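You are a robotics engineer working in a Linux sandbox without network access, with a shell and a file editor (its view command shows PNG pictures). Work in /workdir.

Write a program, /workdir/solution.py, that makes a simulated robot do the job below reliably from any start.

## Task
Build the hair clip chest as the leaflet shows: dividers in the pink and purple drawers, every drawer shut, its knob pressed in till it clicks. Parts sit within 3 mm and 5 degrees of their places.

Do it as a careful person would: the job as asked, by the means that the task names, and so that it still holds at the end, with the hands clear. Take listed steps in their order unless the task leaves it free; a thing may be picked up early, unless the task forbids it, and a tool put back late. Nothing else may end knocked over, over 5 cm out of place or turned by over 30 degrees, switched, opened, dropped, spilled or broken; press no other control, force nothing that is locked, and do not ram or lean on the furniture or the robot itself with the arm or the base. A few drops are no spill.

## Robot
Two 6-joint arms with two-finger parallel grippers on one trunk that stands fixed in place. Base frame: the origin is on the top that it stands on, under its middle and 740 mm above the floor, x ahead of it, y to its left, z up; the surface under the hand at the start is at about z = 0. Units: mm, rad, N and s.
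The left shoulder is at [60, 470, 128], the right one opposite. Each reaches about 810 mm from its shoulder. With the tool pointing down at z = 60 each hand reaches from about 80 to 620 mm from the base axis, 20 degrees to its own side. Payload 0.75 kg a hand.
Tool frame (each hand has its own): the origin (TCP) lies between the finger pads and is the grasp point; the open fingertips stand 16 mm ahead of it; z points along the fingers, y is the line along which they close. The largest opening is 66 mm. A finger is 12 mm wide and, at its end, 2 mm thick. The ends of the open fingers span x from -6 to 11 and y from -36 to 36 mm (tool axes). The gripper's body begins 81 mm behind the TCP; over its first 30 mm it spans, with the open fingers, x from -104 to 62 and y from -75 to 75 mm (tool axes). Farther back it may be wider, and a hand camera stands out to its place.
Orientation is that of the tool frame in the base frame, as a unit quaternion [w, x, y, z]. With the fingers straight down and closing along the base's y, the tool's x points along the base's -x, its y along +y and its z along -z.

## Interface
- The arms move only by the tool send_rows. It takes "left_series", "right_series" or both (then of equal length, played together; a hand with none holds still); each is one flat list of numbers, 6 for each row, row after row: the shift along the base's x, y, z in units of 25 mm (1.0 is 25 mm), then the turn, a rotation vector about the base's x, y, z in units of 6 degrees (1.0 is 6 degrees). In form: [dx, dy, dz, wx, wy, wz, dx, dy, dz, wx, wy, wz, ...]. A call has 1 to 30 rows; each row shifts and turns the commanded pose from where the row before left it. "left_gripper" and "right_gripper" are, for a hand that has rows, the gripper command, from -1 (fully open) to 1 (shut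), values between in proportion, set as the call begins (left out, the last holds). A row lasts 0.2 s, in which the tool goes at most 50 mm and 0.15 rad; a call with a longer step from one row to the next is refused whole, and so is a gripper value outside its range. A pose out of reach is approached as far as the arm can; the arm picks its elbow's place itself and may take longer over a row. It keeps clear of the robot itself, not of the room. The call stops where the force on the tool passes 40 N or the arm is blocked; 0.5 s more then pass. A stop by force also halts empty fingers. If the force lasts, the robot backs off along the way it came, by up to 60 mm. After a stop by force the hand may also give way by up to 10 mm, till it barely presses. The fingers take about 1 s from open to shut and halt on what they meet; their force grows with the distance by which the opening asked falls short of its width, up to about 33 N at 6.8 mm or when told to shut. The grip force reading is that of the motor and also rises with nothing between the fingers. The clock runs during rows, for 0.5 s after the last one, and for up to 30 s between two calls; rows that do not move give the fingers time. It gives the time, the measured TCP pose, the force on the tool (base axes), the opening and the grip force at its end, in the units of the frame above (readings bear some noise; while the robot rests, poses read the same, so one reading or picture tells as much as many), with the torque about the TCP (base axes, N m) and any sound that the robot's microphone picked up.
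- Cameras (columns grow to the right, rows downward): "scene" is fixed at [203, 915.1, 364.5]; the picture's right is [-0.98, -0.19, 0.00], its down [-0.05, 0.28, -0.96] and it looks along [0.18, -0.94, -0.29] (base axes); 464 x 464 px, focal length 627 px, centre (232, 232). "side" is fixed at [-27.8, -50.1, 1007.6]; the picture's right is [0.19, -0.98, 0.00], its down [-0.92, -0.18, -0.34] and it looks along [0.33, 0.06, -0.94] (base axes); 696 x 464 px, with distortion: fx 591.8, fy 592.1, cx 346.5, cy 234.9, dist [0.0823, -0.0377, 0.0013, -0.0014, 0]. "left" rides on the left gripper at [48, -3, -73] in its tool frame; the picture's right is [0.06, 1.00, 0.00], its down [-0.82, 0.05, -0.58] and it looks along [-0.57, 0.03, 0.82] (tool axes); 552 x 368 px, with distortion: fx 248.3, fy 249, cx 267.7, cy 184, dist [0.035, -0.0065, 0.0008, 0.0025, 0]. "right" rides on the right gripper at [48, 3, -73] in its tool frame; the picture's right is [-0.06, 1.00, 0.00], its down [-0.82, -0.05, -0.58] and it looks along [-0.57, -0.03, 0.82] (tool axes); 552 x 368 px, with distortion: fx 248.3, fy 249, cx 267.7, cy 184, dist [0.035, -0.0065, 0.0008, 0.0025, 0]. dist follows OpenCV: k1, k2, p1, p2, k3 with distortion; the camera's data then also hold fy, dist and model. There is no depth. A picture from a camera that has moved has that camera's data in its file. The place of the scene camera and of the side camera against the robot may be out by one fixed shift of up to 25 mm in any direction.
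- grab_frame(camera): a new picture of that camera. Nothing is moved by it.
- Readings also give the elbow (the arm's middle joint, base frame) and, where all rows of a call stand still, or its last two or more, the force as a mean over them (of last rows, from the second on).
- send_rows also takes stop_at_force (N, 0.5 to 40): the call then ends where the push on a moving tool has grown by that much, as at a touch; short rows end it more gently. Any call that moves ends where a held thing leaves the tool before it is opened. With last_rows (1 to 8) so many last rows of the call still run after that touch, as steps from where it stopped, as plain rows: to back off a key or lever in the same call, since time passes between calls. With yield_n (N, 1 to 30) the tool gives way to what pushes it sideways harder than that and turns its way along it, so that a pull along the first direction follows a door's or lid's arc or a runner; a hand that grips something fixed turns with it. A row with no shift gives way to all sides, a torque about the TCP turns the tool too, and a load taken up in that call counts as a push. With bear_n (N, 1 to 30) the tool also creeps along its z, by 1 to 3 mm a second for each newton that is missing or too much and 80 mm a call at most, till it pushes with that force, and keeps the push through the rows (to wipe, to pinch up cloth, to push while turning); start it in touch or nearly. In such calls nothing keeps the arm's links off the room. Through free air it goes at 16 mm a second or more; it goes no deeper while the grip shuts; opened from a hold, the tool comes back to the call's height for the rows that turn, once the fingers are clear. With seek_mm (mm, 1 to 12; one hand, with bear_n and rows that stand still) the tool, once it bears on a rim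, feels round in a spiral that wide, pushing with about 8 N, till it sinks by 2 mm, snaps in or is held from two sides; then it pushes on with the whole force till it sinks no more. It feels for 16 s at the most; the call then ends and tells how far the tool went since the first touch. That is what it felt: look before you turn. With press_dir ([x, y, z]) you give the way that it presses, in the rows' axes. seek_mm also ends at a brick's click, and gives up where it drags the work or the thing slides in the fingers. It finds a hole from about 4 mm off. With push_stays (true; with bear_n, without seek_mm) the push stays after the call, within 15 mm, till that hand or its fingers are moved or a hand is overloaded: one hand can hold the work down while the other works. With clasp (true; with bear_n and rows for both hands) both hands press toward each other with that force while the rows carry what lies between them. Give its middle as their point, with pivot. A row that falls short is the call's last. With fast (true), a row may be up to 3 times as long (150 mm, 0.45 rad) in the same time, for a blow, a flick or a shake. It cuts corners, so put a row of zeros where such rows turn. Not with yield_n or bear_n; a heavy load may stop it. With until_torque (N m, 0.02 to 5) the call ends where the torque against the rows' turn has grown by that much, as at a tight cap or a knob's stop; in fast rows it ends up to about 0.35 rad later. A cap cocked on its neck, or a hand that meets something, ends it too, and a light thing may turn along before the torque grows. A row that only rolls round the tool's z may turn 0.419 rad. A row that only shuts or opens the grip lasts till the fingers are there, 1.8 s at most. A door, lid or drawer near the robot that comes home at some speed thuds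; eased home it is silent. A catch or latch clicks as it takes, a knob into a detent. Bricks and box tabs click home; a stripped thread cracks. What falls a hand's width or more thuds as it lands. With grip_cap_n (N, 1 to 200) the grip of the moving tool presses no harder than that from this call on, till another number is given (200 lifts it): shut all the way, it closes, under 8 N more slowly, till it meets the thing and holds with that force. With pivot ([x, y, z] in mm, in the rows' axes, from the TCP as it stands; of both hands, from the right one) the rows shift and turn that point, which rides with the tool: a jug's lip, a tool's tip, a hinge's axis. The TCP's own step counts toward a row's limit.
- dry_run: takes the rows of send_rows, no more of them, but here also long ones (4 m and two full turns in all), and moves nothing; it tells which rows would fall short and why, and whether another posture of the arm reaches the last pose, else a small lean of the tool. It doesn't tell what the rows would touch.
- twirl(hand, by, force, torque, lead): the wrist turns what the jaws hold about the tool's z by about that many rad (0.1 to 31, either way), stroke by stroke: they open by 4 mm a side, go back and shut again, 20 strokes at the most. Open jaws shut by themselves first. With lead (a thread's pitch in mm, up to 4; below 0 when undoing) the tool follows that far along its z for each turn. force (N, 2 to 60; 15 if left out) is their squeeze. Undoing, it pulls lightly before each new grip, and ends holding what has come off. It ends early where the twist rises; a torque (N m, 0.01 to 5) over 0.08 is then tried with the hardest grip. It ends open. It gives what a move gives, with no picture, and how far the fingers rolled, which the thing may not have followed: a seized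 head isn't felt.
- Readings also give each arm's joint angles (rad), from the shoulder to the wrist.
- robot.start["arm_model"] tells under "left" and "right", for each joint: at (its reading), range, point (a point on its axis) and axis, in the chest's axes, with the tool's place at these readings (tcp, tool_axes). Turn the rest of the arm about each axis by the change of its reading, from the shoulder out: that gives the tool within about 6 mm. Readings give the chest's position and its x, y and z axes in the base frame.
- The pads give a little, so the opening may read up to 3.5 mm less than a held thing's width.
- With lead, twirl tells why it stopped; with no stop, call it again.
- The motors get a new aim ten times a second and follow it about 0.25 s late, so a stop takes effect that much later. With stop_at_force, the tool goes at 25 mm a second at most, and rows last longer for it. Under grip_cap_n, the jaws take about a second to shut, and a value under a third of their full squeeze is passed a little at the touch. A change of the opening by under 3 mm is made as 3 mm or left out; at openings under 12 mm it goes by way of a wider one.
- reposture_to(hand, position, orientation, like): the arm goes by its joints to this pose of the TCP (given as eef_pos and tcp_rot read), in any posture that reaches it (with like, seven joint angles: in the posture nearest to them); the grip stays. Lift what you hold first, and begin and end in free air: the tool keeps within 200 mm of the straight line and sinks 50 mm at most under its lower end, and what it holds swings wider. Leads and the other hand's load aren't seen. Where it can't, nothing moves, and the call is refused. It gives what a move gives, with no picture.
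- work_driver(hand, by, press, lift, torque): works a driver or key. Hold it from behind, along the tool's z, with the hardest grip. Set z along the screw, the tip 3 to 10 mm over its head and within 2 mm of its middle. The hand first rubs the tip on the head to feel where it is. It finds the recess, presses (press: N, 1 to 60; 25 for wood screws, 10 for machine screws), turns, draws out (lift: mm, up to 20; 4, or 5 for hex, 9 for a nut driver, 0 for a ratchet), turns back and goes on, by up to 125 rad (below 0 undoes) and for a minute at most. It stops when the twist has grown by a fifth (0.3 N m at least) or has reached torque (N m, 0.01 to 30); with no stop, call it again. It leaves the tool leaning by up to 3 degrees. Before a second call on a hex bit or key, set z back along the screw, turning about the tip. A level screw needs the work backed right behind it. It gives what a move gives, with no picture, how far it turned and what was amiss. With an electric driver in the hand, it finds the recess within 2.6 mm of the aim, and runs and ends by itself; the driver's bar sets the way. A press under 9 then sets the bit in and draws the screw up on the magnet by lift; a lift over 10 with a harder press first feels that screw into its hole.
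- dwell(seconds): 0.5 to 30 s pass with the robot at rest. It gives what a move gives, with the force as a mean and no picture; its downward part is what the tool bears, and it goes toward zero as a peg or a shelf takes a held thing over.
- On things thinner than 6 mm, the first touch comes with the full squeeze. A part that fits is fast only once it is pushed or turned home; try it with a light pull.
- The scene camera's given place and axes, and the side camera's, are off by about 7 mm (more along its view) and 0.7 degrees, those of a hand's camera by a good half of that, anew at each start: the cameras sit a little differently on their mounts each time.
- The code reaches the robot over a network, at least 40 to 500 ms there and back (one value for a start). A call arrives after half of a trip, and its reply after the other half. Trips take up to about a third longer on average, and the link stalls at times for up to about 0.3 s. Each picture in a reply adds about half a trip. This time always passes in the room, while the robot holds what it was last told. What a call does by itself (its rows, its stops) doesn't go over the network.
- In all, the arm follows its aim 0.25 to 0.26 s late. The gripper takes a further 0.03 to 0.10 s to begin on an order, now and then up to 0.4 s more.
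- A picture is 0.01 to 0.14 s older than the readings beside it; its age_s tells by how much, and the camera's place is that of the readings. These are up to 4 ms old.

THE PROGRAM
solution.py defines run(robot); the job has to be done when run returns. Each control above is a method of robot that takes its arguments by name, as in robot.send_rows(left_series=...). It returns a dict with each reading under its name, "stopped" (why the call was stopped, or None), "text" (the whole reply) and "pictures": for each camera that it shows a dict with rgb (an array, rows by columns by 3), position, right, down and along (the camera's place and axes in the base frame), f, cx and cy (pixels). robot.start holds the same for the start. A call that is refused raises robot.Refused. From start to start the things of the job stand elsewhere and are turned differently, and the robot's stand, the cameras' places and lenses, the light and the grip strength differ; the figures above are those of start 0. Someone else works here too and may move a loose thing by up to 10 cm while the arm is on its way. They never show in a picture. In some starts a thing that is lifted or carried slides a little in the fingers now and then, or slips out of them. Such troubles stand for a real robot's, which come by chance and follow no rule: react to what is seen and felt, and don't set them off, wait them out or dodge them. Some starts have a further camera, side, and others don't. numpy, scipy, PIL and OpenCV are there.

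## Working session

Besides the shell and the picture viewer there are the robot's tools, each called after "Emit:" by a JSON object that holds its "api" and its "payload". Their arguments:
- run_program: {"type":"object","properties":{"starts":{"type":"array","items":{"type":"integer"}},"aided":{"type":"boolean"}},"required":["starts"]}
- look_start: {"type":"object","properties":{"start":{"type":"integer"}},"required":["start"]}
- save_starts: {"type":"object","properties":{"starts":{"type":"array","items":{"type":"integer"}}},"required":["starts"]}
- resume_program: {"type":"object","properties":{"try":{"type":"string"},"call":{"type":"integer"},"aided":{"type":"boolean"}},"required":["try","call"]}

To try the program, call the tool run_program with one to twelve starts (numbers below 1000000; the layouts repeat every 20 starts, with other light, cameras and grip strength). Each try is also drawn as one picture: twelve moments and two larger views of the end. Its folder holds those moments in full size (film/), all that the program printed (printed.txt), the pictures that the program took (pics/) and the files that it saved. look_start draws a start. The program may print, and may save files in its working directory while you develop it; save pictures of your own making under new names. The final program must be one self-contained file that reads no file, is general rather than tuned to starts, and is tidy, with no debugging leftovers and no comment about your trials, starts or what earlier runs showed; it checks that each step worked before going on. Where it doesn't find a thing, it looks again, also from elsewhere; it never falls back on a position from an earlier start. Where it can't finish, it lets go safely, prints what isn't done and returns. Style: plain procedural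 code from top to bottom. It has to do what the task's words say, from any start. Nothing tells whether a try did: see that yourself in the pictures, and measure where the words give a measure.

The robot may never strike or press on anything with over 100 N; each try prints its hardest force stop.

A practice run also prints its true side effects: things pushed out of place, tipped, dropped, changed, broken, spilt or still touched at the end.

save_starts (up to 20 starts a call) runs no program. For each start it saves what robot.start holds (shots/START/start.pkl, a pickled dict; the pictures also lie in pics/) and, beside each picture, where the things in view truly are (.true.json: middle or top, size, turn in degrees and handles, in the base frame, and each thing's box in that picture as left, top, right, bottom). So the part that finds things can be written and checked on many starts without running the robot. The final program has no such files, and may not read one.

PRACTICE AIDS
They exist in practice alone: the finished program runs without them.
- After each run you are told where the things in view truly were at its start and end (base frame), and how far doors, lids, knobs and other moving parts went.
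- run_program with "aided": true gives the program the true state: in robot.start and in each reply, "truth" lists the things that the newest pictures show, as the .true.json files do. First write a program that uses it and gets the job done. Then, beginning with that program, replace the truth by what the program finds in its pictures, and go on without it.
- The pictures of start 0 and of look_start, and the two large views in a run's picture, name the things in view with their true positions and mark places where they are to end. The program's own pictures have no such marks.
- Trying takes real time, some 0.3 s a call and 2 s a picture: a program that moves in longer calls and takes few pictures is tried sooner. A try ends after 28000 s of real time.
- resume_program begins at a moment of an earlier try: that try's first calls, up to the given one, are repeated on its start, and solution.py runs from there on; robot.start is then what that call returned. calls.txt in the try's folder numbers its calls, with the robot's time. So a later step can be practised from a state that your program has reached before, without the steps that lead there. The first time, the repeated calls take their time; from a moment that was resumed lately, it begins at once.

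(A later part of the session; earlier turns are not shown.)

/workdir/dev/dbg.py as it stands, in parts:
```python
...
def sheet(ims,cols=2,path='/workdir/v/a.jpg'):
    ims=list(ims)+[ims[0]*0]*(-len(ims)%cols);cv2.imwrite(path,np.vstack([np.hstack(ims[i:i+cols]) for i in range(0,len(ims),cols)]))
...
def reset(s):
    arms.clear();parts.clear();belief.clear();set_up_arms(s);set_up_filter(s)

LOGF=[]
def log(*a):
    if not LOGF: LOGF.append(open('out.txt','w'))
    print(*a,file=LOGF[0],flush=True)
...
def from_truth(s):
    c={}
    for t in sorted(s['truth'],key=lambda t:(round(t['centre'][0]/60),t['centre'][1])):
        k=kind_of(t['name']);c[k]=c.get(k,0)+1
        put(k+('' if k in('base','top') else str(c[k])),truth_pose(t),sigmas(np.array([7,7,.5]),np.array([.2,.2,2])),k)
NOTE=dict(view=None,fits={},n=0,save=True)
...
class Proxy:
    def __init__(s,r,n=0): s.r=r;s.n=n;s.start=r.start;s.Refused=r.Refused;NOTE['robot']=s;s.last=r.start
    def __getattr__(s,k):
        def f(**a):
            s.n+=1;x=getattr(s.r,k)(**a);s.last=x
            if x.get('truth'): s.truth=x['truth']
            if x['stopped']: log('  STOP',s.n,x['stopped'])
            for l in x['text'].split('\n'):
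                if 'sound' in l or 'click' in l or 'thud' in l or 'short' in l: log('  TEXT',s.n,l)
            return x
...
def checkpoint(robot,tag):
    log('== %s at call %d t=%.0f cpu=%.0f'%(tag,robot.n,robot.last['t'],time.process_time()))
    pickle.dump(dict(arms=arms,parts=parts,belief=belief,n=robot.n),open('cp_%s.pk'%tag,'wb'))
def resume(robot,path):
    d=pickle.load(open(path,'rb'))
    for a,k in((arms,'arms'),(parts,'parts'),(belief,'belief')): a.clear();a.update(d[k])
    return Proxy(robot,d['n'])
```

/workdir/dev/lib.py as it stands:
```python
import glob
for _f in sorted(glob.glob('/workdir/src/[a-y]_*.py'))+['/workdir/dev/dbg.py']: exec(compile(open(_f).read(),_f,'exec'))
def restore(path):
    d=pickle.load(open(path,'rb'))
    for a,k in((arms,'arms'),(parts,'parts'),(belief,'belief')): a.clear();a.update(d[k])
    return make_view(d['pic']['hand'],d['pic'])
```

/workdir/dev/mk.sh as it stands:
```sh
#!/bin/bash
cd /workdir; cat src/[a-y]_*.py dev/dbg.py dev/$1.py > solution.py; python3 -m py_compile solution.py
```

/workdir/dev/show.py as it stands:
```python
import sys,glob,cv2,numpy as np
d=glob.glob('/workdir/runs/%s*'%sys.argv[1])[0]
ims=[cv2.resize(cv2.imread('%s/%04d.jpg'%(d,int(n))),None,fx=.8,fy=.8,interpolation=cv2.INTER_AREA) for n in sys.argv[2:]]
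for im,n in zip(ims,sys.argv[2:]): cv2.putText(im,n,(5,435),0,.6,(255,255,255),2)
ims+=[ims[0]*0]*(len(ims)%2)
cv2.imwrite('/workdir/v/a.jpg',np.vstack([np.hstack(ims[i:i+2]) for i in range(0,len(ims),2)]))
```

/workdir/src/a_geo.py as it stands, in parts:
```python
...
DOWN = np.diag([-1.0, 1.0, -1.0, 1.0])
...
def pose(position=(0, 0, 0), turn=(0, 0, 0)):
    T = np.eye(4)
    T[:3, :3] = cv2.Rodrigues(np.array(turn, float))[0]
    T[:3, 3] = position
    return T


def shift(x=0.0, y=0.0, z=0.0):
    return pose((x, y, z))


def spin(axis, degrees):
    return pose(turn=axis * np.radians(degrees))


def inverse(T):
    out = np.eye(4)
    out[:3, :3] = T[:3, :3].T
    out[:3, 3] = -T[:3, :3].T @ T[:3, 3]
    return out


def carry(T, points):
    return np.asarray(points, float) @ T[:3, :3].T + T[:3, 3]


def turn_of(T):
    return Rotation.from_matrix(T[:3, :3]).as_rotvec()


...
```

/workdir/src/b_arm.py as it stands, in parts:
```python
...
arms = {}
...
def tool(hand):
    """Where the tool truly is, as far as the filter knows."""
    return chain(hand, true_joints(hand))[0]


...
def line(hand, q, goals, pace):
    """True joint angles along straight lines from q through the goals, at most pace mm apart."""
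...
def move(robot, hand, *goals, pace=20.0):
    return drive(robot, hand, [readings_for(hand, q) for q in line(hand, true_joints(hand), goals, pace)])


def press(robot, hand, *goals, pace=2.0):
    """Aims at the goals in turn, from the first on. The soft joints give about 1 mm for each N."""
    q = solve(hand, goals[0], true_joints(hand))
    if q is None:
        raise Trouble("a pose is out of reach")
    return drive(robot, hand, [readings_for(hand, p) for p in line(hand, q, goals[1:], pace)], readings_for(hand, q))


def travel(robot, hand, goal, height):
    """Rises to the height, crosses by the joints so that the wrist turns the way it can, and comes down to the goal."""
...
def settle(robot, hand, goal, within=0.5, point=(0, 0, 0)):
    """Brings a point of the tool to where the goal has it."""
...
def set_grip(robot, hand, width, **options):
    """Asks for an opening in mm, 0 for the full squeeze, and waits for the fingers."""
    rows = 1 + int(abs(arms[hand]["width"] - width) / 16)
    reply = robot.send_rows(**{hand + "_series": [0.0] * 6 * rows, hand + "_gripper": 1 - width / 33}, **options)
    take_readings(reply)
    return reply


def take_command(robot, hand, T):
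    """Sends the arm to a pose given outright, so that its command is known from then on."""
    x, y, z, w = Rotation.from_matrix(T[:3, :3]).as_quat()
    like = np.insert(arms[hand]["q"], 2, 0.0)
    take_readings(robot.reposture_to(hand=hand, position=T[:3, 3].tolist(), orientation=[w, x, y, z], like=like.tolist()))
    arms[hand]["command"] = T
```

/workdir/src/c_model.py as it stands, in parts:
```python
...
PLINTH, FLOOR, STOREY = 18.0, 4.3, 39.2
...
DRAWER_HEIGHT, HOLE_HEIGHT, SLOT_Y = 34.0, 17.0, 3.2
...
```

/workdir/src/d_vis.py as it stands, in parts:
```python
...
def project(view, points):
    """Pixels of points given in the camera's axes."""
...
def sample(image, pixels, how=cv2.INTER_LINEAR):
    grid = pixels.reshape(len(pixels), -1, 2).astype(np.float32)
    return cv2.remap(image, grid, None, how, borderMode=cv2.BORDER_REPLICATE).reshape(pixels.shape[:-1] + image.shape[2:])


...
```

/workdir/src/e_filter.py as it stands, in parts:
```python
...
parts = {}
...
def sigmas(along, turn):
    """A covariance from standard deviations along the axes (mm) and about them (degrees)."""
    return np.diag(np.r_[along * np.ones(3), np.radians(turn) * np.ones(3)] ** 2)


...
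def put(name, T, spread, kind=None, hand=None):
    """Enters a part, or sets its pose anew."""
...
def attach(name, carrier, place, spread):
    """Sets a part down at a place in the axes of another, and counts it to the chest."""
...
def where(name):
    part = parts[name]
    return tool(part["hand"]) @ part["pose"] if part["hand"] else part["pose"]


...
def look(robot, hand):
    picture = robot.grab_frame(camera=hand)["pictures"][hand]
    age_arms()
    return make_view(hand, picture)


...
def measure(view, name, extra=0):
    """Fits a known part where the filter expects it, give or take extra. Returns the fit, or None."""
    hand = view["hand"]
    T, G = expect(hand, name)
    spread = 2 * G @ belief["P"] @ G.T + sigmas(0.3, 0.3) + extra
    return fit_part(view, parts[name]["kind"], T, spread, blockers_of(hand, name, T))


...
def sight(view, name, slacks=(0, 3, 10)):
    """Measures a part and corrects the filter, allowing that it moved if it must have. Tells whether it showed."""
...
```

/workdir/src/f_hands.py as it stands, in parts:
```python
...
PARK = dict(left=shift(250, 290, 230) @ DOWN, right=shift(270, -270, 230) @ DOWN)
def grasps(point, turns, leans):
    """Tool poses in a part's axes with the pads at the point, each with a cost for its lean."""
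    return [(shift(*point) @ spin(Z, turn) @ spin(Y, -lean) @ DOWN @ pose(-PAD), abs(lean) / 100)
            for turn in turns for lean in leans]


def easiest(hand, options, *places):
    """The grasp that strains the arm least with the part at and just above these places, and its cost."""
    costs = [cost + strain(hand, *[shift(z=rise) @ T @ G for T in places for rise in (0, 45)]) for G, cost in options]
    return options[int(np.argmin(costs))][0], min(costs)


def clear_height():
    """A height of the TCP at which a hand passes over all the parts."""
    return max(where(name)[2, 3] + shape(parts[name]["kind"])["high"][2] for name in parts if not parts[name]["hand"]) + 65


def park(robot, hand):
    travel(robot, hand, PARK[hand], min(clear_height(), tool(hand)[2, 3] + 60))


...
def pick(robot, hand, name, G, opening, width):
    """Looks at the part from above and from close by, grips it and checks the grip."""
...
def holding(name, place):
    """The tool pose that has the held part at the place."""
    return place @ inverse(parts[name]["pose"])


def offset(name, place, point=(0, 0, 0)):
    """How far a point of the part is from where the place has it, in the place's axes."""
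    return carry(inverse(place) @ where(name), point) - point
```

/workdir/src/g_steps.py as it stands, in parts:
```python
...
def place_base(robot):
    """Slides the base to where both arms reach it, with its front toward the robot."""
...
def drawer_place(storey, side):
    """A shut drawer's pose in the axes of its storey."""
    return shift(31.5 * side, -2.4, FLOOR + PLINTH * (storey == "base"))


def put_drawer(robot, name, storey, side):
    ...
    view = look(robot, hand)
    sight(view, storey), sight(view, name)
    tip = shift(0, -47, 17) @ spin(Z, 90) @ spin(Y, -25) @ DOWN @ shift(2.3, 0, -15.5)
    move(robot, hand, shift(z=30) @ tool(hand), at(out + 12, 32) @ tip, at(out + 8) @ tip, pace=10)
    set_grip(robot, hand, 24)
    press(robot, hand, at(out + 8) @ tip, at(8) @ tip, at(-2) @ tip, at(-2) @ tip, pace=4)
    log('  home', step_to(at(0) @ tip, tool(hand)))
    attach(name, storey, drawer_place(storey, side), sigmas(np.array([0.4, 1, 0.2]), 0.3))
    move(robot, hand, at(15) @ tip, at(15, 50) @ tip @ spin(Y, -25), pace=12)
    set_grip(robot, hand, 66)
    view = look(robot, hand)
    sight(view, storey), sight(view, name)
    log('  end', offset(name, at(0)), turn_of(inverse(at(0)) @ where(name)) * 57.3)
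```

View /workdir/v/a.jpg

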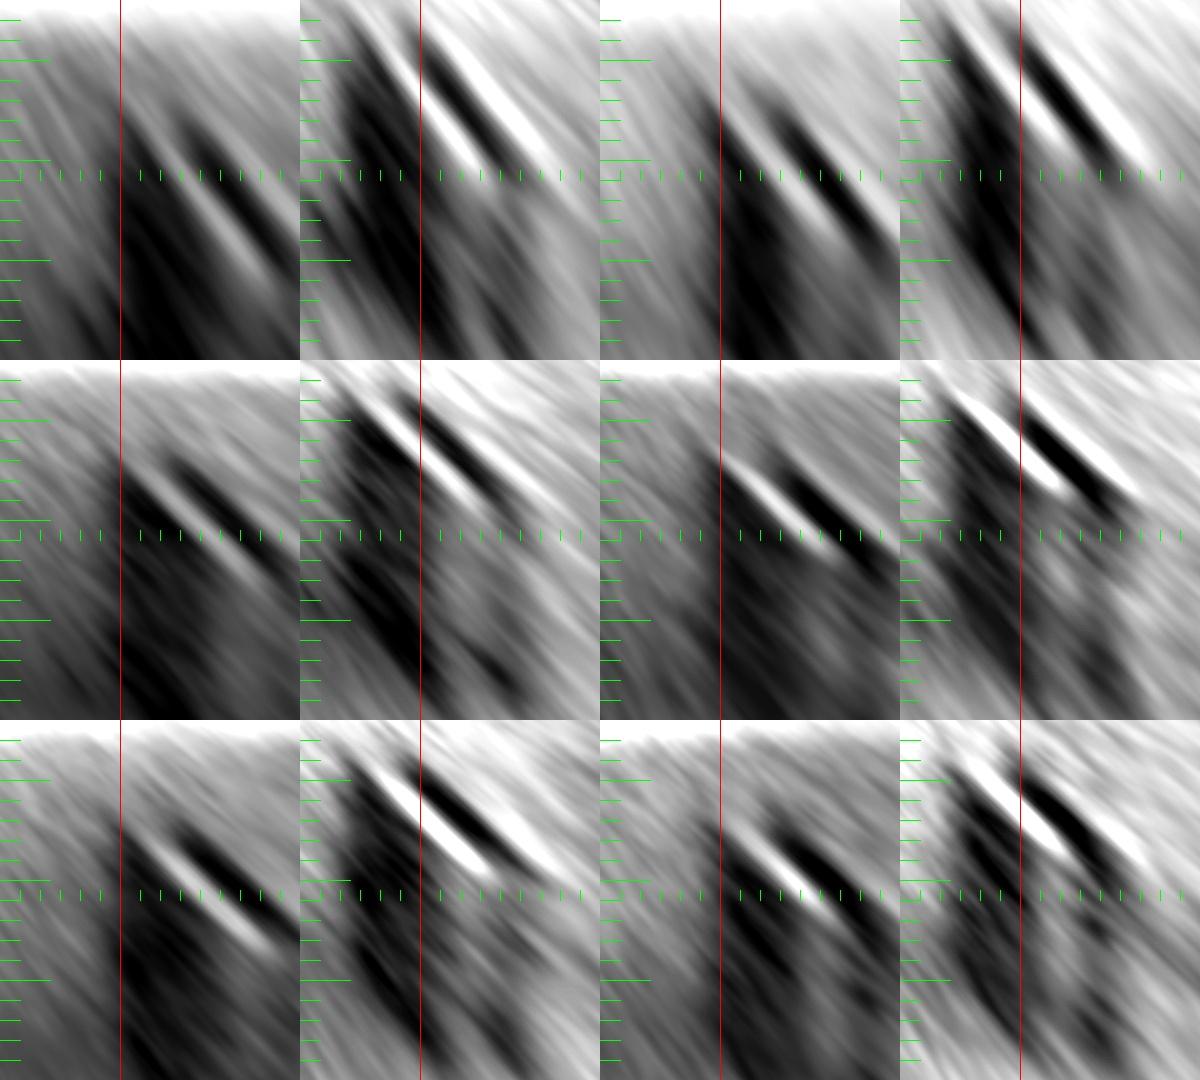

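```bash
cd /workdir; sed -i "s/robot.last\['t'\]/robot.t/; s/s.last=r.start/s.last=r.start;s.t=0/; s/s.last=x$/s.last=x;s.t=x.get('t',s.t)/" dev/dbg.py
python3 - <<'E'
s=open('/workdir/src/g_steps.py').read()
s=s.replace("at(15, 50) @ tip @ spin(Y, -25)","at(15, 60) @ tip @ spin(Y, 25)").replace("-2.4, FLOOR","-2.0, FLOOR")
s+='''

def viewpoint(hand, target, bearing, dip, distance):
    """The tool pose whose camera looks at the target from that bearing, dip (degrees) and distance."""
    T = spin(Z, bearing) @ spin(Y, dip - 55) @ DOWN
    eye = T @ arms[hand]["mount"]
    return pose(target - distance * eye[:3, 2] - eye[:3, 3]) @ T


def spiral(radius, turns):
    angles = np.arange(0, 2 * np.pi * turns, 0.5)
    return [(radius * a / angles[-1] * np.cos(a), radius * a / angles[-1] * np.sin(a)) for a in angles] + [(0, 0)]


def watch(robot, *names):
    view = look(robot, "right")
    return [sight(view, name) for name in names]


def put_divider(robot, name, drawer, storey):
    hand = "left"

    def at(z, x=0.0, y=0.0):
        return where(drawer) @ shift(x, SLOT_Y + y, z) @ spin(Z, flip)

    flip = 180
    G = easiest(hand, grasps((0, 0, 21), (0,), (0, -10, -20)), where(name), at(20))[0]
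    pick(robot, hand, name, G, 20, 3)
    move(robot, hand, shift(z=25) @ tool(hand), pace=5)
    travel(robot, hand, holding(name, at(60)), clear_height())
    view = look(robot, hand)
    sight(view, drawer), sight(view, storey), sight(view, name)
    move(robot, hand, holding(name, at(38)), pace=6)
    for attempt in range(3):
        view = look(robot, hand)
        sight(view, drawer), sight(view, storey), sight(view, name)
        watch(robot, storey, drawer, name)
        settle(robot, hand, holding(name, at(36.5)), 0.5, parts[name]["pose"][:3, 3])
        log('  before', offset(name, at(36.5)), turn_of(inverse(at(0)) @ where(name)) * 57.3)
        press(robot, hand, *[holding(name, at(z)) for z in (36.5, 29)])
        log('  rim', offset(name, at(0)))
        if offset(name, at(0))[2] > 32.5:
            press(robot, hand, *[holding(name, at(29, x)) for x in (0, 2, -2, 3.5, -3.5, 0)], pace=1)
            log('  wiggled', offset(name, at(0)))
        if offset(name, at(0))[2] < 32.5:
            press(robot, hand, *[holding(name, at(z)) for z in (29, 21)])
            log('  ribs', offset(name, at(0)))
            if offset(name, at(0))[2] > 23.5:
                press(robot, hand, *[holding(name, at(21, 0, y)) for y in (0, 2, -2, 3.5, -3.5, 0)], pace=1)
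                log('  wiggled', offset(name, at(0)))
            if offset(name, at(0))[2] < 23.5:
                break
        move(robot, hand, holding(name, at(38)), pace=5)
    press(robot, hand, *[holding(name, at(z)) for z in (21, -2)], pace=4)
    log('  home', offset(name, at(0)))
    set_grip(robot, hand, 20)
    attach(name, drawer, shift(0, SLOT_Y, 3), sigmas(0.7, 1))
    move(robot, hand, shift(z=60) @ tool(hand), pace=10)
    set_grip(robot, hand, 66)
    view = look(robot, hand)
    sight(view, drawer), sight(view, storey), sight(view, name)
    log('  end', offset(name, where(drawer)))


def put_on(robot, name, storey):
    hand, kind = "left", parts[name]["kind"]
    seat = shift(z=STOREY + PLINTH * (storey == "base"))

    def at(z, x=0.0, y=0.0, turn=0.0):
        return where(storey) @ seat @ shift(x, y, z) @ spin(Z, turn)

    if kind == "tier":
        options = grasps((0, 0, STOREY - 14), (90,), (0, -10, 10, 20))
    else:
        options = grasps((0, 0, 30), (180,), (0, -10, -20))
    G = easiest(hand, options, where(name), at(0))[0]
    pick(robot, hand, name, G, 30, 6 if kind == "tier" else 12)
    move(robot, hand, shift(z=25) @ tool(hand), pace=6)
    travel(robot, hand, holding(name, at(30, 0, 50) if kind == "tier" else at(30, -55, 0)), clear_height() + 10)
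    view = look(robot, hand)
    sight(view, name), sight(view, storey)
    move(robot, hand, holding(name, at(20)), holding(name, at(11)), pace=6)
    for attempt in range(3):
        view = look(robot, hand)
        sight(view, name)
        watch(robot, storey, name)
        settle(robot, hand, holding(name, at(9)), 0.5, parts[name]["pose"][:3, 3])
        log('  before', offset(name, at(9)), turn_of(inverse(at(0)) @ where(name)) * 57.3)
        press(robot, hand, *[holding(name, at(z)) for z in (9, 0)])
        log('  pressed', offset(name, at(0)))
        if offset(name, at(0))[2] > 3:
            press(robot, hand, *[holding(name, at(0, x, y)) for x, y in spiral(3.5, 3)], pace=2)
            log('  wiggled', offset(name, at(0)))
        if offset(name, at(0))[2] < 3:
            break
        move(robot, hand, holding(name, at(11)), pace=5)
    press(robot, hand, *[holding(name, at(z)) for z in (0, -12)], pace=3)
    log('  home', offset(name, at(0)), turn_of(inverse(at(0)) @ where(name)) * 57.3)
    press(robot, hand, *[holding(name, at(z)) for z in (-12, -1)], pace=4)
    set_grip(robot, hand, 30)
    attach(name, storey, seat, sigmas(0.5, 0.4))
    move(robot, hand, shift(z=70) @ tool(hand), pace=10)
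    set_grip(robot, hand, 66)
    sight(look(robot, hand), name)
    watch(robot, storey, name)
    log('  end', offset(name, at(0)), turn_of(inverse(at(0)) @ where(name)) * 57.3)


def put_knob(robot, name, drawer):
    hand = "left"
    G = easiest(hand, grasps((0, 0, 16), range(0, 360, 45), (45,)), where(name))[0]
    roll = -90 - np.degrees(np.arctan2(G[1, 2], G[0, 2]))

    def at(out, x=0.0, z=0.0):
        return where(drawer) @ shift(x, -47 - out, HOLE_HEIGHT + z) @ spin(X, 90) @ spin(Z, roll)

    def tip():
        return offset(name, where(drawer)) - (0, -47, HOLE_HEIGHT)

    pick(robot, hand, name, G, 30, 15)
    move(robot, hand, shift(z=25) @ tool(hand), pace=5)
    sight(look(robot, hand), name)
    travel(robot, hand, holding(name, at(45)), 150)
    view = look(robot, hand)
    sight(view, name), sight(view, drawer)
    move(robot, hand, holding(name, at(6)), pace=6)
    for attempt in range(3):
        view = look(robot, hand)
        sight(view, name), sight(view, drawer)
        watch(robot, drawer, name)
        settle(robot, hand, holding(name, at(3)), 0.5, parts[name]["pose"][:3, 3])
        log('  before', tip(), (inverse(where(drawer)) @ where(name))[:3, 2] * 57.3)
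        press(robot, hand, *[holding(name, at(out)) for out in (3, -5)])
        log('  pressed', tip())
        if tip()[1] < 1.5:
            press(robot, hand, *[holding(name, at(-5, x, z)) for x, z in spiral(3.5, 3)], pace=2)
            log('  wiggled', tip())
        if tip()[1] > 1.5:
            break
        move(robot, hand, holding(name, at(6)), pace=5)
    for depth in range(5, 30, 4):
        reply = press(robot, hand, *[holding(name, at(-out)) for out in (depth, depth + 4)])
        log('  push', depth + 4, tip(), reply["left_ft_force"])
        if "click" in reply["text"] or tip()[1] > 14:
            log(reply["text"])
            break
    watch(robot, drawer, name)
    press(robot, hand, *[holding(name, at(-out)) for out in (depth + 4, 6)])
    set_grip(robot, hand, 30)
    attach(name, drawer, inverse(where(drawer)) @ at(-6), sigmas(1, 1))
    move(robot, hand, tool(hand) @ shift(z=-60), pace=10)
    view = look(robot, hand)
    sight(view, drawer), sight(view, name)
    log('  end', tip())
'''
open('/workdir/src/g_steps.py','w').write(s)
E
cat > dev/x2.py <<'E'
RESUME=None
def stand_by(robot,storey):
    z=where(storey)[2,3]+STOREY+PLINTH*(storey=='base')
    travel(robot,'right',viewpoint('right',np.r_[where(storey)[:2,3],z],55,22,285),clear_height())
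def run(robot):
    if RESUME:
        robot=resume(robot,'/workdir/runs/%s/cp_%s.pk'%RESUME)
    else:
        robot=Proxy(robot);s=robot.start;reset(s);from_truth(s)
        for k,d in enumerate([(0,-40),(35,-40),(35,0),(35,40)]): put('knob%d'%(k+3),shift(*d)@where('knob1'),sigmas(np.array([7,7,.5]),np.array([.2,.2,2])),'knob')
        for n in parts: parts[n]['racked']=parts[n]['kind'] in('knob','divider')
        for h in('right','left'): take_command(robot,h,PARK[h])
        for h,n in(('left','tier1'),('right','purple1')):
            v=look(robot,h);sight(v,n)
    def ribs():
        for b in (0,90):
            travel(robot,'left',viewpoint('left',carry(where('purple1'),(0,3,26)),-b,75,125),120);sight(look(robot,'left'),'purple1')
    steps=[('base',lambda:place_base(robot)),
     ('d1',lambda:put_drawer(robot,'purple1','base',-1)),('d2',lambda:(put_drawer(robot,'purple2','base',1),stand_by(robot,'base'),ribs())),
     ('v1',lambda:put_divider(robot,'divider1','purple1','base')),('v2',lambda:put_divider(robot,'divider2','purple2','base')),
     ('t1',lambda:(put_on(robot,'tier1','base'),park(robot,'left'))),
     ('d3',lambda:put_drawer(robot,'green1','tier1',-1)),('d4',lambda:(put_drawer(robot,'green2','tier1',1),stand_by(robot,'tier1'))),
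     ('t2',lambda:(put_on(robot,'tier2','tier1'),park(robot,'left'))),
     ('d5',lambda:put_drawer(robot,'pink1','tier2',-1)),('d6',lambda:(put_drawer(robot,'pink2','tier2',1),stand_by(robot,'tier2'))),
     ('v3',lambda:put_divider(robot,'divider3','pink1','tier2')),('v4',lambda:put_divider(robot,'divider4','pink2','tier2')),
     ('top',lambda:put_on(robot,'top','tier2')),
     ('k1',lambda:put_knob(robot,'knob1','green1'))]
    names=[n for n,f in steps]
    for n,f in steps[names.index(RESUME[1])+1 if RESUME else 0:names.index(UNTIL)+1]:
        f();checkpoint(robot,n)
UNTIL='t1'
E
dev/mk.sh x2
```

```text
(no output)
```

Emit:
{"api": "run_program", "payload": {"starts": [0], "aided": true}}

```text
start 0: the program crashed; ended at 270 s after 130 calls; force stops 3, the hardest at 49 N; side effects: dc base is still touched; picture: runs/015_start0/film.png
truly, at the start (base frame, mm): clip chest base middle [416.0, 26.0, 32.0], turned 11.0 degrees; chest tier middle [307.0, 385.0, 27.0], turned -90.0 degrees; chest tier middle [439.0, 385.0, 27.0], turned -90.0 degrees; chest top middle [454.0, 228.0, 22.0], turned -90.0 degrees; purple chest drawer middle [428.0, -230.0, 21.0], turned -90.0 degrees; white drawer divider middle [366.0, 283.0, 19.0], turned 0.0 degrees; purple chest drawer middle [308.0, -144.0, 21.0], turned -90.0 degrees; white drawer divider middle [366.0, 248.0, 19.0], turned 0.0 degrees; green chest drawer middle [308.0, -316.0, 21.0], turned -90.0 degrees; green chest drawer middle [428.0, -144.0, 21.0], turned -90.0 degrees; pink chest drawer middle [308.0, -230.0, 21.0], turned -90.0 degrees; white drawer divider middle [366.0, 213.0, 19.0], turned 0.0 degrees; pink chest drawer middle [428.0, -316.0, 21.0], turned -90.0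 degrees; white drawer divider middle [366.0, 178.0, 19.0], turned 0.0 degrees; drawer knob middle [275.0, 270.0, 16.0], turned 90.0 degrees; drawer knob middle [275.0, 230.0, 16.0], turned 90.0 degrees
truly, at the end (base frame, mm): clip chest base middle [294.0, 133.0, 32.0], turned -95.0 degrees; chest tier middle [334.0, 454.0, 27.0], turned -95.0 degrees; chest tier middle [466.0, 444.0, 27.0], turned -95.0 degrees; chest top middle [468.0, 286.0, 22.0], turned -95.0 degrees; purple chest drawer middle [289.0, 101.0, 39.0], turned -95.0 degrees; white drawer divider middle [385.0, 349.0, 19.0], turned -5.0 degrees; purple chest drawer middle [216.0, 170.0, 30.0], turned -94.0 degrees; white drawer divider middle [383.0, 315.0, 19.0], turned -5.0 degrees; green chest drawer middle [308.0, -316.0, 21.0], turned -90.0 degrees; green chest drawer middle [428.0, -144.0, 21.0], turned -90.0 degrees; pink chest drawer middle [308.0, -230.0, 21.0], turned -90.0 degrees; white drawer divider middle [380.0, 280.0, 19.0], turned -5.0 degrees; pink chest drawer middle [428.0, -316.0, 21.0], turned -90.0 degrees; white drawer divider middle [203.0, 165.0, 14.0], turned 176.0 degrees; drawer knob middle [294.0, 344.0, 16.0], turned 85.0 degrees; drawer knob middle [291.0, 304.0, 16.0], turned 85.0 degrees
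Traceback (most recent call last):
  File "solution.py", line 1309, in run
    f();checkpoint(robot,n)
    ~^^
  File "solution.py", line 1299, in <lambda>
    ('v1',lambda:put_divider(robot,'divider1','purple1','base')),('v2',lambda:put_divider(robot,'divider2','purple2','base')),
                                                                              ~~~~~~~~~~~^^^^^^^^^^^^^^^^^^^^^^^^^^^^^^^^^^^
  File "solution.py", line 1080, in put_divider
    pick(robot, hand, name, G, 20, 3)
    ~~~~^^^^^^^^^^^^^^^^^^^^^^^^^^^^^
  File "solution.py", line 944, in pick
    raise Trouble(name + " is not where it was")
<run_path>.Trouble: divider2 is not where it was
```

```bash
cd /workdir; sed -n '/== d1/,$p' runs/015_start0/out.txt
```

```text
== d1 at call 46 t=90 cpu=3
    [49 r] purple2 s0 q0.90 n160 chi0 [ 0.11 -0.49 -0.43 -0.02  0.08 -0.12]
    [51 r] purple2 s0 q0.83 n171 chi1 [ 0.15 -0.17 -0.28 -0.11 -0.08 -0.04]
  pick miss [ 0.05  0.62  0.08  0.03 -0.04  0.22]
  width 54.8
    [55 r] purple2 s0 q0.78 n139 chi0 [-0.01  0.76 -0.18  0.29 -0.08  0.14]
    [55 r] base s0 q0.67 n73 chi10 [ 0.14 -0.24 -0.18  0.11  0.43 -0.04]
    [57 r] purple2 s0 q0.78 n139 chi0 [-0.02  0.02 -0.01  0.05  0.02 -0.06]
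    [57 r] base s0 q0.77 n52 chi2 [ 0.26  0.15  0.33 -0.01 -0.08 -0.05]
  before [-0.08 -0.25  0.09] [-0.    0.06 -0.04]
  pushed [ 0.57 -0.37 -1.11]
    [62 r] purple2 s0 q0.78 n138 chi1 [ 0.01 -0.02 -0.   -0.05  0.04 -0.07]
    [62 r] base s0 q0.81 n57 chi2 [ 0.22 -0.3  -0.18 -0.02 -0.13 -0.02]
  slid [-0.53  0.42 -0.82] [0.07 0.25 0.06]
    [65 r] base s0 q0.71 n153 chi0 [ 0.08  0.2  -0.01  0.07  0.03  0.01]
    [65 r] purple2 s0 q0.79 n155 chi11 [-0.44 -0.24 -0.83  0.25 -0.    0.06]
  home [ 1.25  0.59  0.41 -0.01  0.01 -0.  ]
    [71 r] base s0 q0.54 n141 chi3 [ 0.33  0.22  0.26  0.02  0.15 -0.08]
    [71 r] base s3 q0.54 n142 chi3 [ 0.33  0.22  0.26  0.03  0.15 -0.08]
    [71 r] base s10 q0.54 n141 chi3 [ 0.34  0.22  0.26  0.02  0.15 -0.08]
    [71 r] purple2 s0 q0.79 n97 chi7 [-0.34  0.75 -1.26  0.02  0.24  0.12]
  end [-0.3   0.84 -0.16] [0.03 0.19 0.07]
    [74 l] purple1 s0 q0.85 n165 chi5 [ 0.32 -0.46 -0.2   0.36 -0.42  0.01]
    [76 l] purple1 s0 q0.90 n137 chi5 [ 0.54 -1.85 -0.17 -0.22 -0.24  0.29]
== d2 at call 76 t=152 cpu=5
    [79 l] divider1 s0 q0.81 n27 chi5 [-1.27  2.18  1.09 -0.05 -0.03  0.07]
    [82 l] divider1 s0 q0.71 n30 chi12 [-0.97 -0.08  0.21 -0.03  0.2  -0.05]
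  pick miss [-0.26 -0.12 -0.22  0.24 -0.24 -0.14]
  width 1.8
    [88 l] purple1 s0 q0.79 n112 chi5 [-1.57 -0.82  0.17 -0.29  0.32 -0.05]
    [88 l] base s0 q0.86 n105 chi7 [ 0.3   0.8   0.23 -0.3   0.17  0.05]
    [88 l] divider1 s0 q0.62 n18 chi5 [-2.01  0.12  1.66  0.53  2.41  0.36]
    [90 l] purple1 s0 q0.75 n103 chi4 [-0.15 -0.05  0.41 -0.18 -0.05 -0.11]
    [90 l] base s0 q0.90 n101 chi18 [ 0.22 -0.46 -0.04 -0.66 -0.09  0.06]
    [90 l] divider1 s0 q0.74 n21 chi11 [0.08 0.07 0.92 0.1  0.58 0.1 ]
    [91 r] base s0 q0.40 n78 chi14 [ 0.67 -1.96  0.5  -0.27 -0.28  0.57]
    [91 r] base s3 q0.41 n81 chi20 [ 0.87 -2.47  0.95 -0.31 -0.14  0.76]
    [91 r] base s10 q0.41 n80 chi20 [ 0.88 -2.5   0.99 -0.31 -0.13  0.77]
    [91 r] purple1 s0 q0.45 n26 chi4 [-1.89  0.31  1.59  0.17  0.51  0.06]
    [91 r] purple1 s3 q0.48 n17 chi3 [-2.09  0.63  0.46 -0.14  0.25  0.75]
    [91 r] purple1 s10 q0.51 n38 chi62 [ 8.57 -2.49  3.16 -0.11  0.83  0.33]
    [91 r] divider1 s0 q0.20 n4 chi0 [-0.21 -0.24 -0.17  0.01 -0.03 -0.05]
    [91 r] divider1 s3 q0.21 n5 chi1 [-0.06 -0.15 -0.14  0.53 -0.45 -0.87]
    [91 r] divider1 s10 q0.65 n19 chi4959 [-55.44 -60.68  15.39  30.04  -0.91   3.17]
  TEXT 92 left hand out of reach, approached as far as the arm can: row 6 (row 6: joint 6 at its end (1 is at the shoulder); short by 16.0 mm and 0.087 rad)
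  before [-34.19  -8.42  20.23] [ 6.65 -0.04 -6.66]
  rim [-34.67  -6.66  57.19]
  wiggled [-33.22  -5.2   57.15]
    [100 l] purple1 s0 q0.18 n21 chi38 [ 5.18 -1.54  1.53 -0.04 -0.16 -0.35]
    [100 l] purple1 s3 q0.18 n17 chi775 [18.81  2.24  0.39 -0.33 -0.02  1.56]
    [100 l] purple1 s10 q0.65 n52 chi7521 [14.63  7.75 -0.71  0.16  0.73 15.76]
    [100 l] base s0 q0.26 n27 chi39 [ 0.16 -0.27 -1.17 -0.14 -0.38  0.19]
    [100 l] base s3 q0.49 n59 chi1922 [ 9.57 -2.48 -0.42  2.06 -0.34  0.35]
    [100 l] base s10 q0.49 n59 chi1926 [ 9.62 -2.49 -0.36  2.06 -0.4   0.34]
    [100 l] divider1 s0 q0.07 n1 chi8 [ 1.72 -7.4   3.37 -2.22 -0.03  1.52]
    [100 l] divider1 s3 q0.06 n1 chi5 [ 5.63 -4.65  3.91 -1.03  1.17  2.05]
    [100 l] divider1 s10 q0.73 n13 chi84 [21.22 -0.32 20.05 -0.42  0.22  5.19]
    [101 r] base s0 q0.27 n45 chi3 [ 1.04 -1.74 -1.2  -0.24 -0.1   0.19]
    [101 r] base s3 q0.26 n43 chi6 [ 1.36 -2.23 -1.09 -0.42 -0.1   0.18]
    [101 r] base s10 q0.26 n47 chi10 [ 1.43 -2.28  0.28 -0.02  0.49 -0.03]
    [101 r] purple1 s0 q0.57 n41 chi8 [ 1.47 -0.61  0.62  0.32  0.03  0.41]
    [101 r] divider1 s0 q0.20 n6 chi14 [-6.01  2.55  4.28 44.41 -5.14 17.32]
    [101 r] divider1 s3 q0.32 n10 chi65 [-6.68 -9.9  -0.67 27.32 -0.53 10.3 ]
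    [101 r] divider1 s10 q0.42 n6 chi71 [-15.34 -40.26  -8.53  -8.19   8.98 -35.89]
  TEXT 102 left hand out of reach, approached as far as the arm can: row 5 (row 5: joint 6 at its end (1 is at the shoulder); short by 9.0 mm and 0.07 rad)
  STOP 106 stopped in row 7 (left hand): the force on the tool passed its limit at 41 N (the readings are from after the stop); the commanded pose is now the measured one
  before [-34.29   4.91  27.58] [  5.12  -4.79 -14.51]
  TEXT 107 left hand out of reach, approached as far as the arm can: row 1 (row 1: joint 6 at its end (1 is at the shoulder); short by 30.0 mm and 0.07 rad)
  rim [-33.36   6.09  65.61]
  wiggled [-32.72   6.73  65.41]
    [110 l] purple1 s0 q0.13 n18 chi12 [ 1.54  0.28 -0.03 -0.34 -0.11 -0.04]
    [110 l] purple1 s3 q0.25 n18 chi2159 [-23.71   5.85   0.33  -0.21   0.47  -1.37]
    [110 l] purple1 s10 q0.80 n111 chi6531 [-24.33 -23.85   0.99   0.72  -0.09   8.77]
    [110 l] base s0 q0.34 n66 chi74 [-1.32  0.77 -0.47  0.02 -0.58  0.12]
    [110 l] base s3 q0.88 n138 chi2855 [-1.66 12.52 -0.23  0.22 -0.28  0.18]
    [110 l] divider1 s0 q0.59 n16 chi119 [ 1.66 -4.89 -2.86  6.62 -4.49 27.63]
    [111 r] base s0 q0.34 n67 chi61 [-5.34  0.14  2.91  0.06  0.34  0.42]
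    [111 r] base s3 q0.36 n60 chi66 [-6.14  2.55  2.12  0.11  0.48  0.02]
    [111 r] base s10 q0.36 n60 chi66 [-6.21  2.93  1.95  0.13  0.46  0.02]
    [111 r] purple1 s0 q0.36 n20 chi9 [ 1.13  1.1   0.87  0.28  0.31 -0.19]
    [111 r] purple1 s3 q0.39 n30 chi93 [ 5.36 -5.11  1.79  1.02  0.4   0.57]
    [111 r] purple1 s10 q0.41 n35 chi261 [ 0.86 -6.92  2.25  0.58  0.28 -5.34]
    [111 r] divider1 s0 q0.15 n5 chi216 [ -0.07 -10.94   6.02  10.08  -0.74   2.72]
    [111 r] divider1 s3 q0.40 n14 chi365 [ -2.09 -10.12  10.24  -0.62  -8.94  -1.25]
    [111 r] divider1 s10 q0.43 n13 chi472 [12.52 -5.98 12.94 -1.57 -7.85 14.14]
  before [-26.    46.18  27.21] [  0.79  -7.25 -22.89]
  rim [-26.02  47.57  64.45]
  wiggled [-26.01  47.16  64.63]
  STOP 120 stopped in row 3 (left hand): the force on the tool passed its limit at 49 N (the readings are from after the stop); the commanded pose is now the measured one
  home [-24.14  52.95  62.52]
    [124 l] purple1 s0 q0.24 n6 chi13 [-2.5   2.61 -1.51  0.08  0.24  0.16]
    [124 l] purple1 s3 q0.17 n18 chi48 [ 4.59 -3.46  0.85 -0.21 -0.33  0.28]
    [124 l] purple1 s10 q0.84 n104 chi10355 [ 29.35 -29.8    0.9   -0.02  -0.25 -23.05]
    [124 l] base s0 q0.40 n69 chi102 [-1.48  0.54 -0.7   0.4  -0.69  0.26]
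    [124 l] base s3 q0.38 n69 chi102 [-1.94  0.42 -0.6   0.42 -0.41  0.43]
    [124 l] base s10 q0.35 n62 chi286 [-2.95 -0.3  -0.37  0.59 -0.8  -1.16]
    [124 l] divider1 s0 q0.03 n0 chi0 [-0.01 -0.15 -0.35  0.14  0.17 -0.1 ]
    [124 l] divider1 s3 q0.12 n2 chi20 [-3.26  1.53  0.   -0.07 -0.15  0.32]
    [124 l] divider1 s10 none 
  end [-0.07  3.45  3.  ]
== v1 at call 124 t=258 cpu=10
    [127 l] divider2 s0 q0.45 n17 chi62 [ 41.91 -27.52   0.22  -0.12  -0.12  -4.65]
  STOP 129 stopped in row 5 (left hand): the force on the tool passed its limit at 44 N (the readings are from after the stop); the commanded pose is now the measured one
    [130 l] divider2 s0 q0.00 n0 chi0 [-0.01  0.02  0.   -0.    0.   -0.  ]
    [130 l] divider2 s3 none 
    [130 l] divider2 s10 none 
```

```bash
cd /workdir; python3 dev/show.py 015 71 74 76 82 90 91
```

```text
(no output)
```

View /workdir/v/a.jpg

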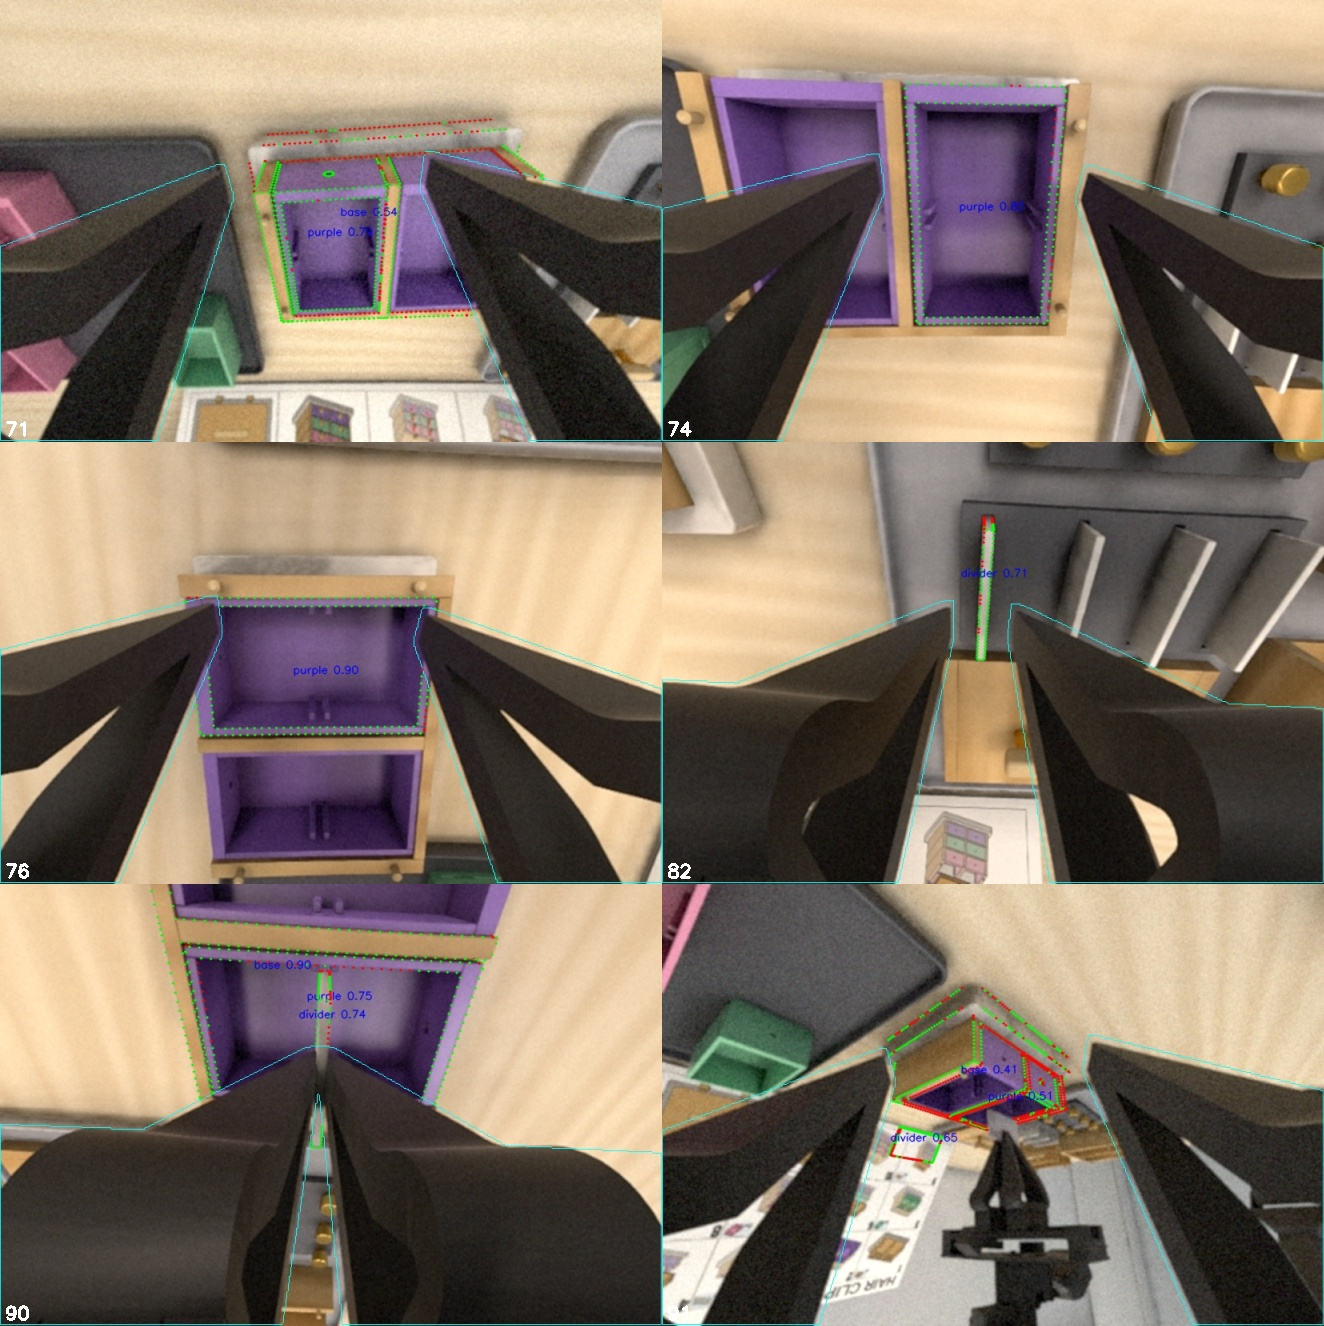

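```bash
cd /workdir; cat > dev/rib.py <<'E'
exec(open('dev/lib.py').read())
NOTE['save']=False;LOGF.append(sys.stdout)
ims=[]
for n,name in ((74,'purple1'),(76,'purple1'),(76,'purple2'),(88,'purple2'),(90,'purple2')):
    v=restore('runs/015_start0/%04d.pkl'%n)
    f=measure(v,name,sigmas(.5,.3));T=f['pose'];print(f['quality'],inverse(T)[:3,3])
    g=v['rgb'].astype(np.float32).mean(2)
    for sx in(-1,1):
        ys,xs=np.meshgrid(np.arange(-7,13,1/14),sx*np.arange(14,30,1/14))
        px=project(v,carry(T,np.stack([xs,ys,0*ys+26],-1)))
        im=sample(g,px,cv2.INTER_CUBIC);im=np.clip((im.astype(float)-np.percentile(im,1))*255/(np.percentile(im,75)-np.percentile(im,1)+1),0,255).astype(np.uint8)
        im=cv2.cvtColor(im,cv2.COLOR_GRAY2BGR)
        for y in range(-6,13): cv2.line(im,((y+7)*14,0),((y+7)*14,60 if y in(0,3,6) else 20),(0,0,255) if y==3 else (0,255,0),1)
        for x in (20,25): cv2.line(im,(0,(x-14)*14),(30,(x-14)*14),(0,255,0))
        ims.append(im)
sheet(ims,4)
E
python3 dev/rib.py
```

```text
0.8460703555901393 [  4.32 -28.34 146.6 ]
0.8941704492611613 [-32.84   1.01 148.3 ]
0.7419647980505298 [-99.31  -0.12 147.15]
0.8926820160264873 [-19.13   7.66 163.11]
0.6306844380625107 [-18.44   5.17 138.06]
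```

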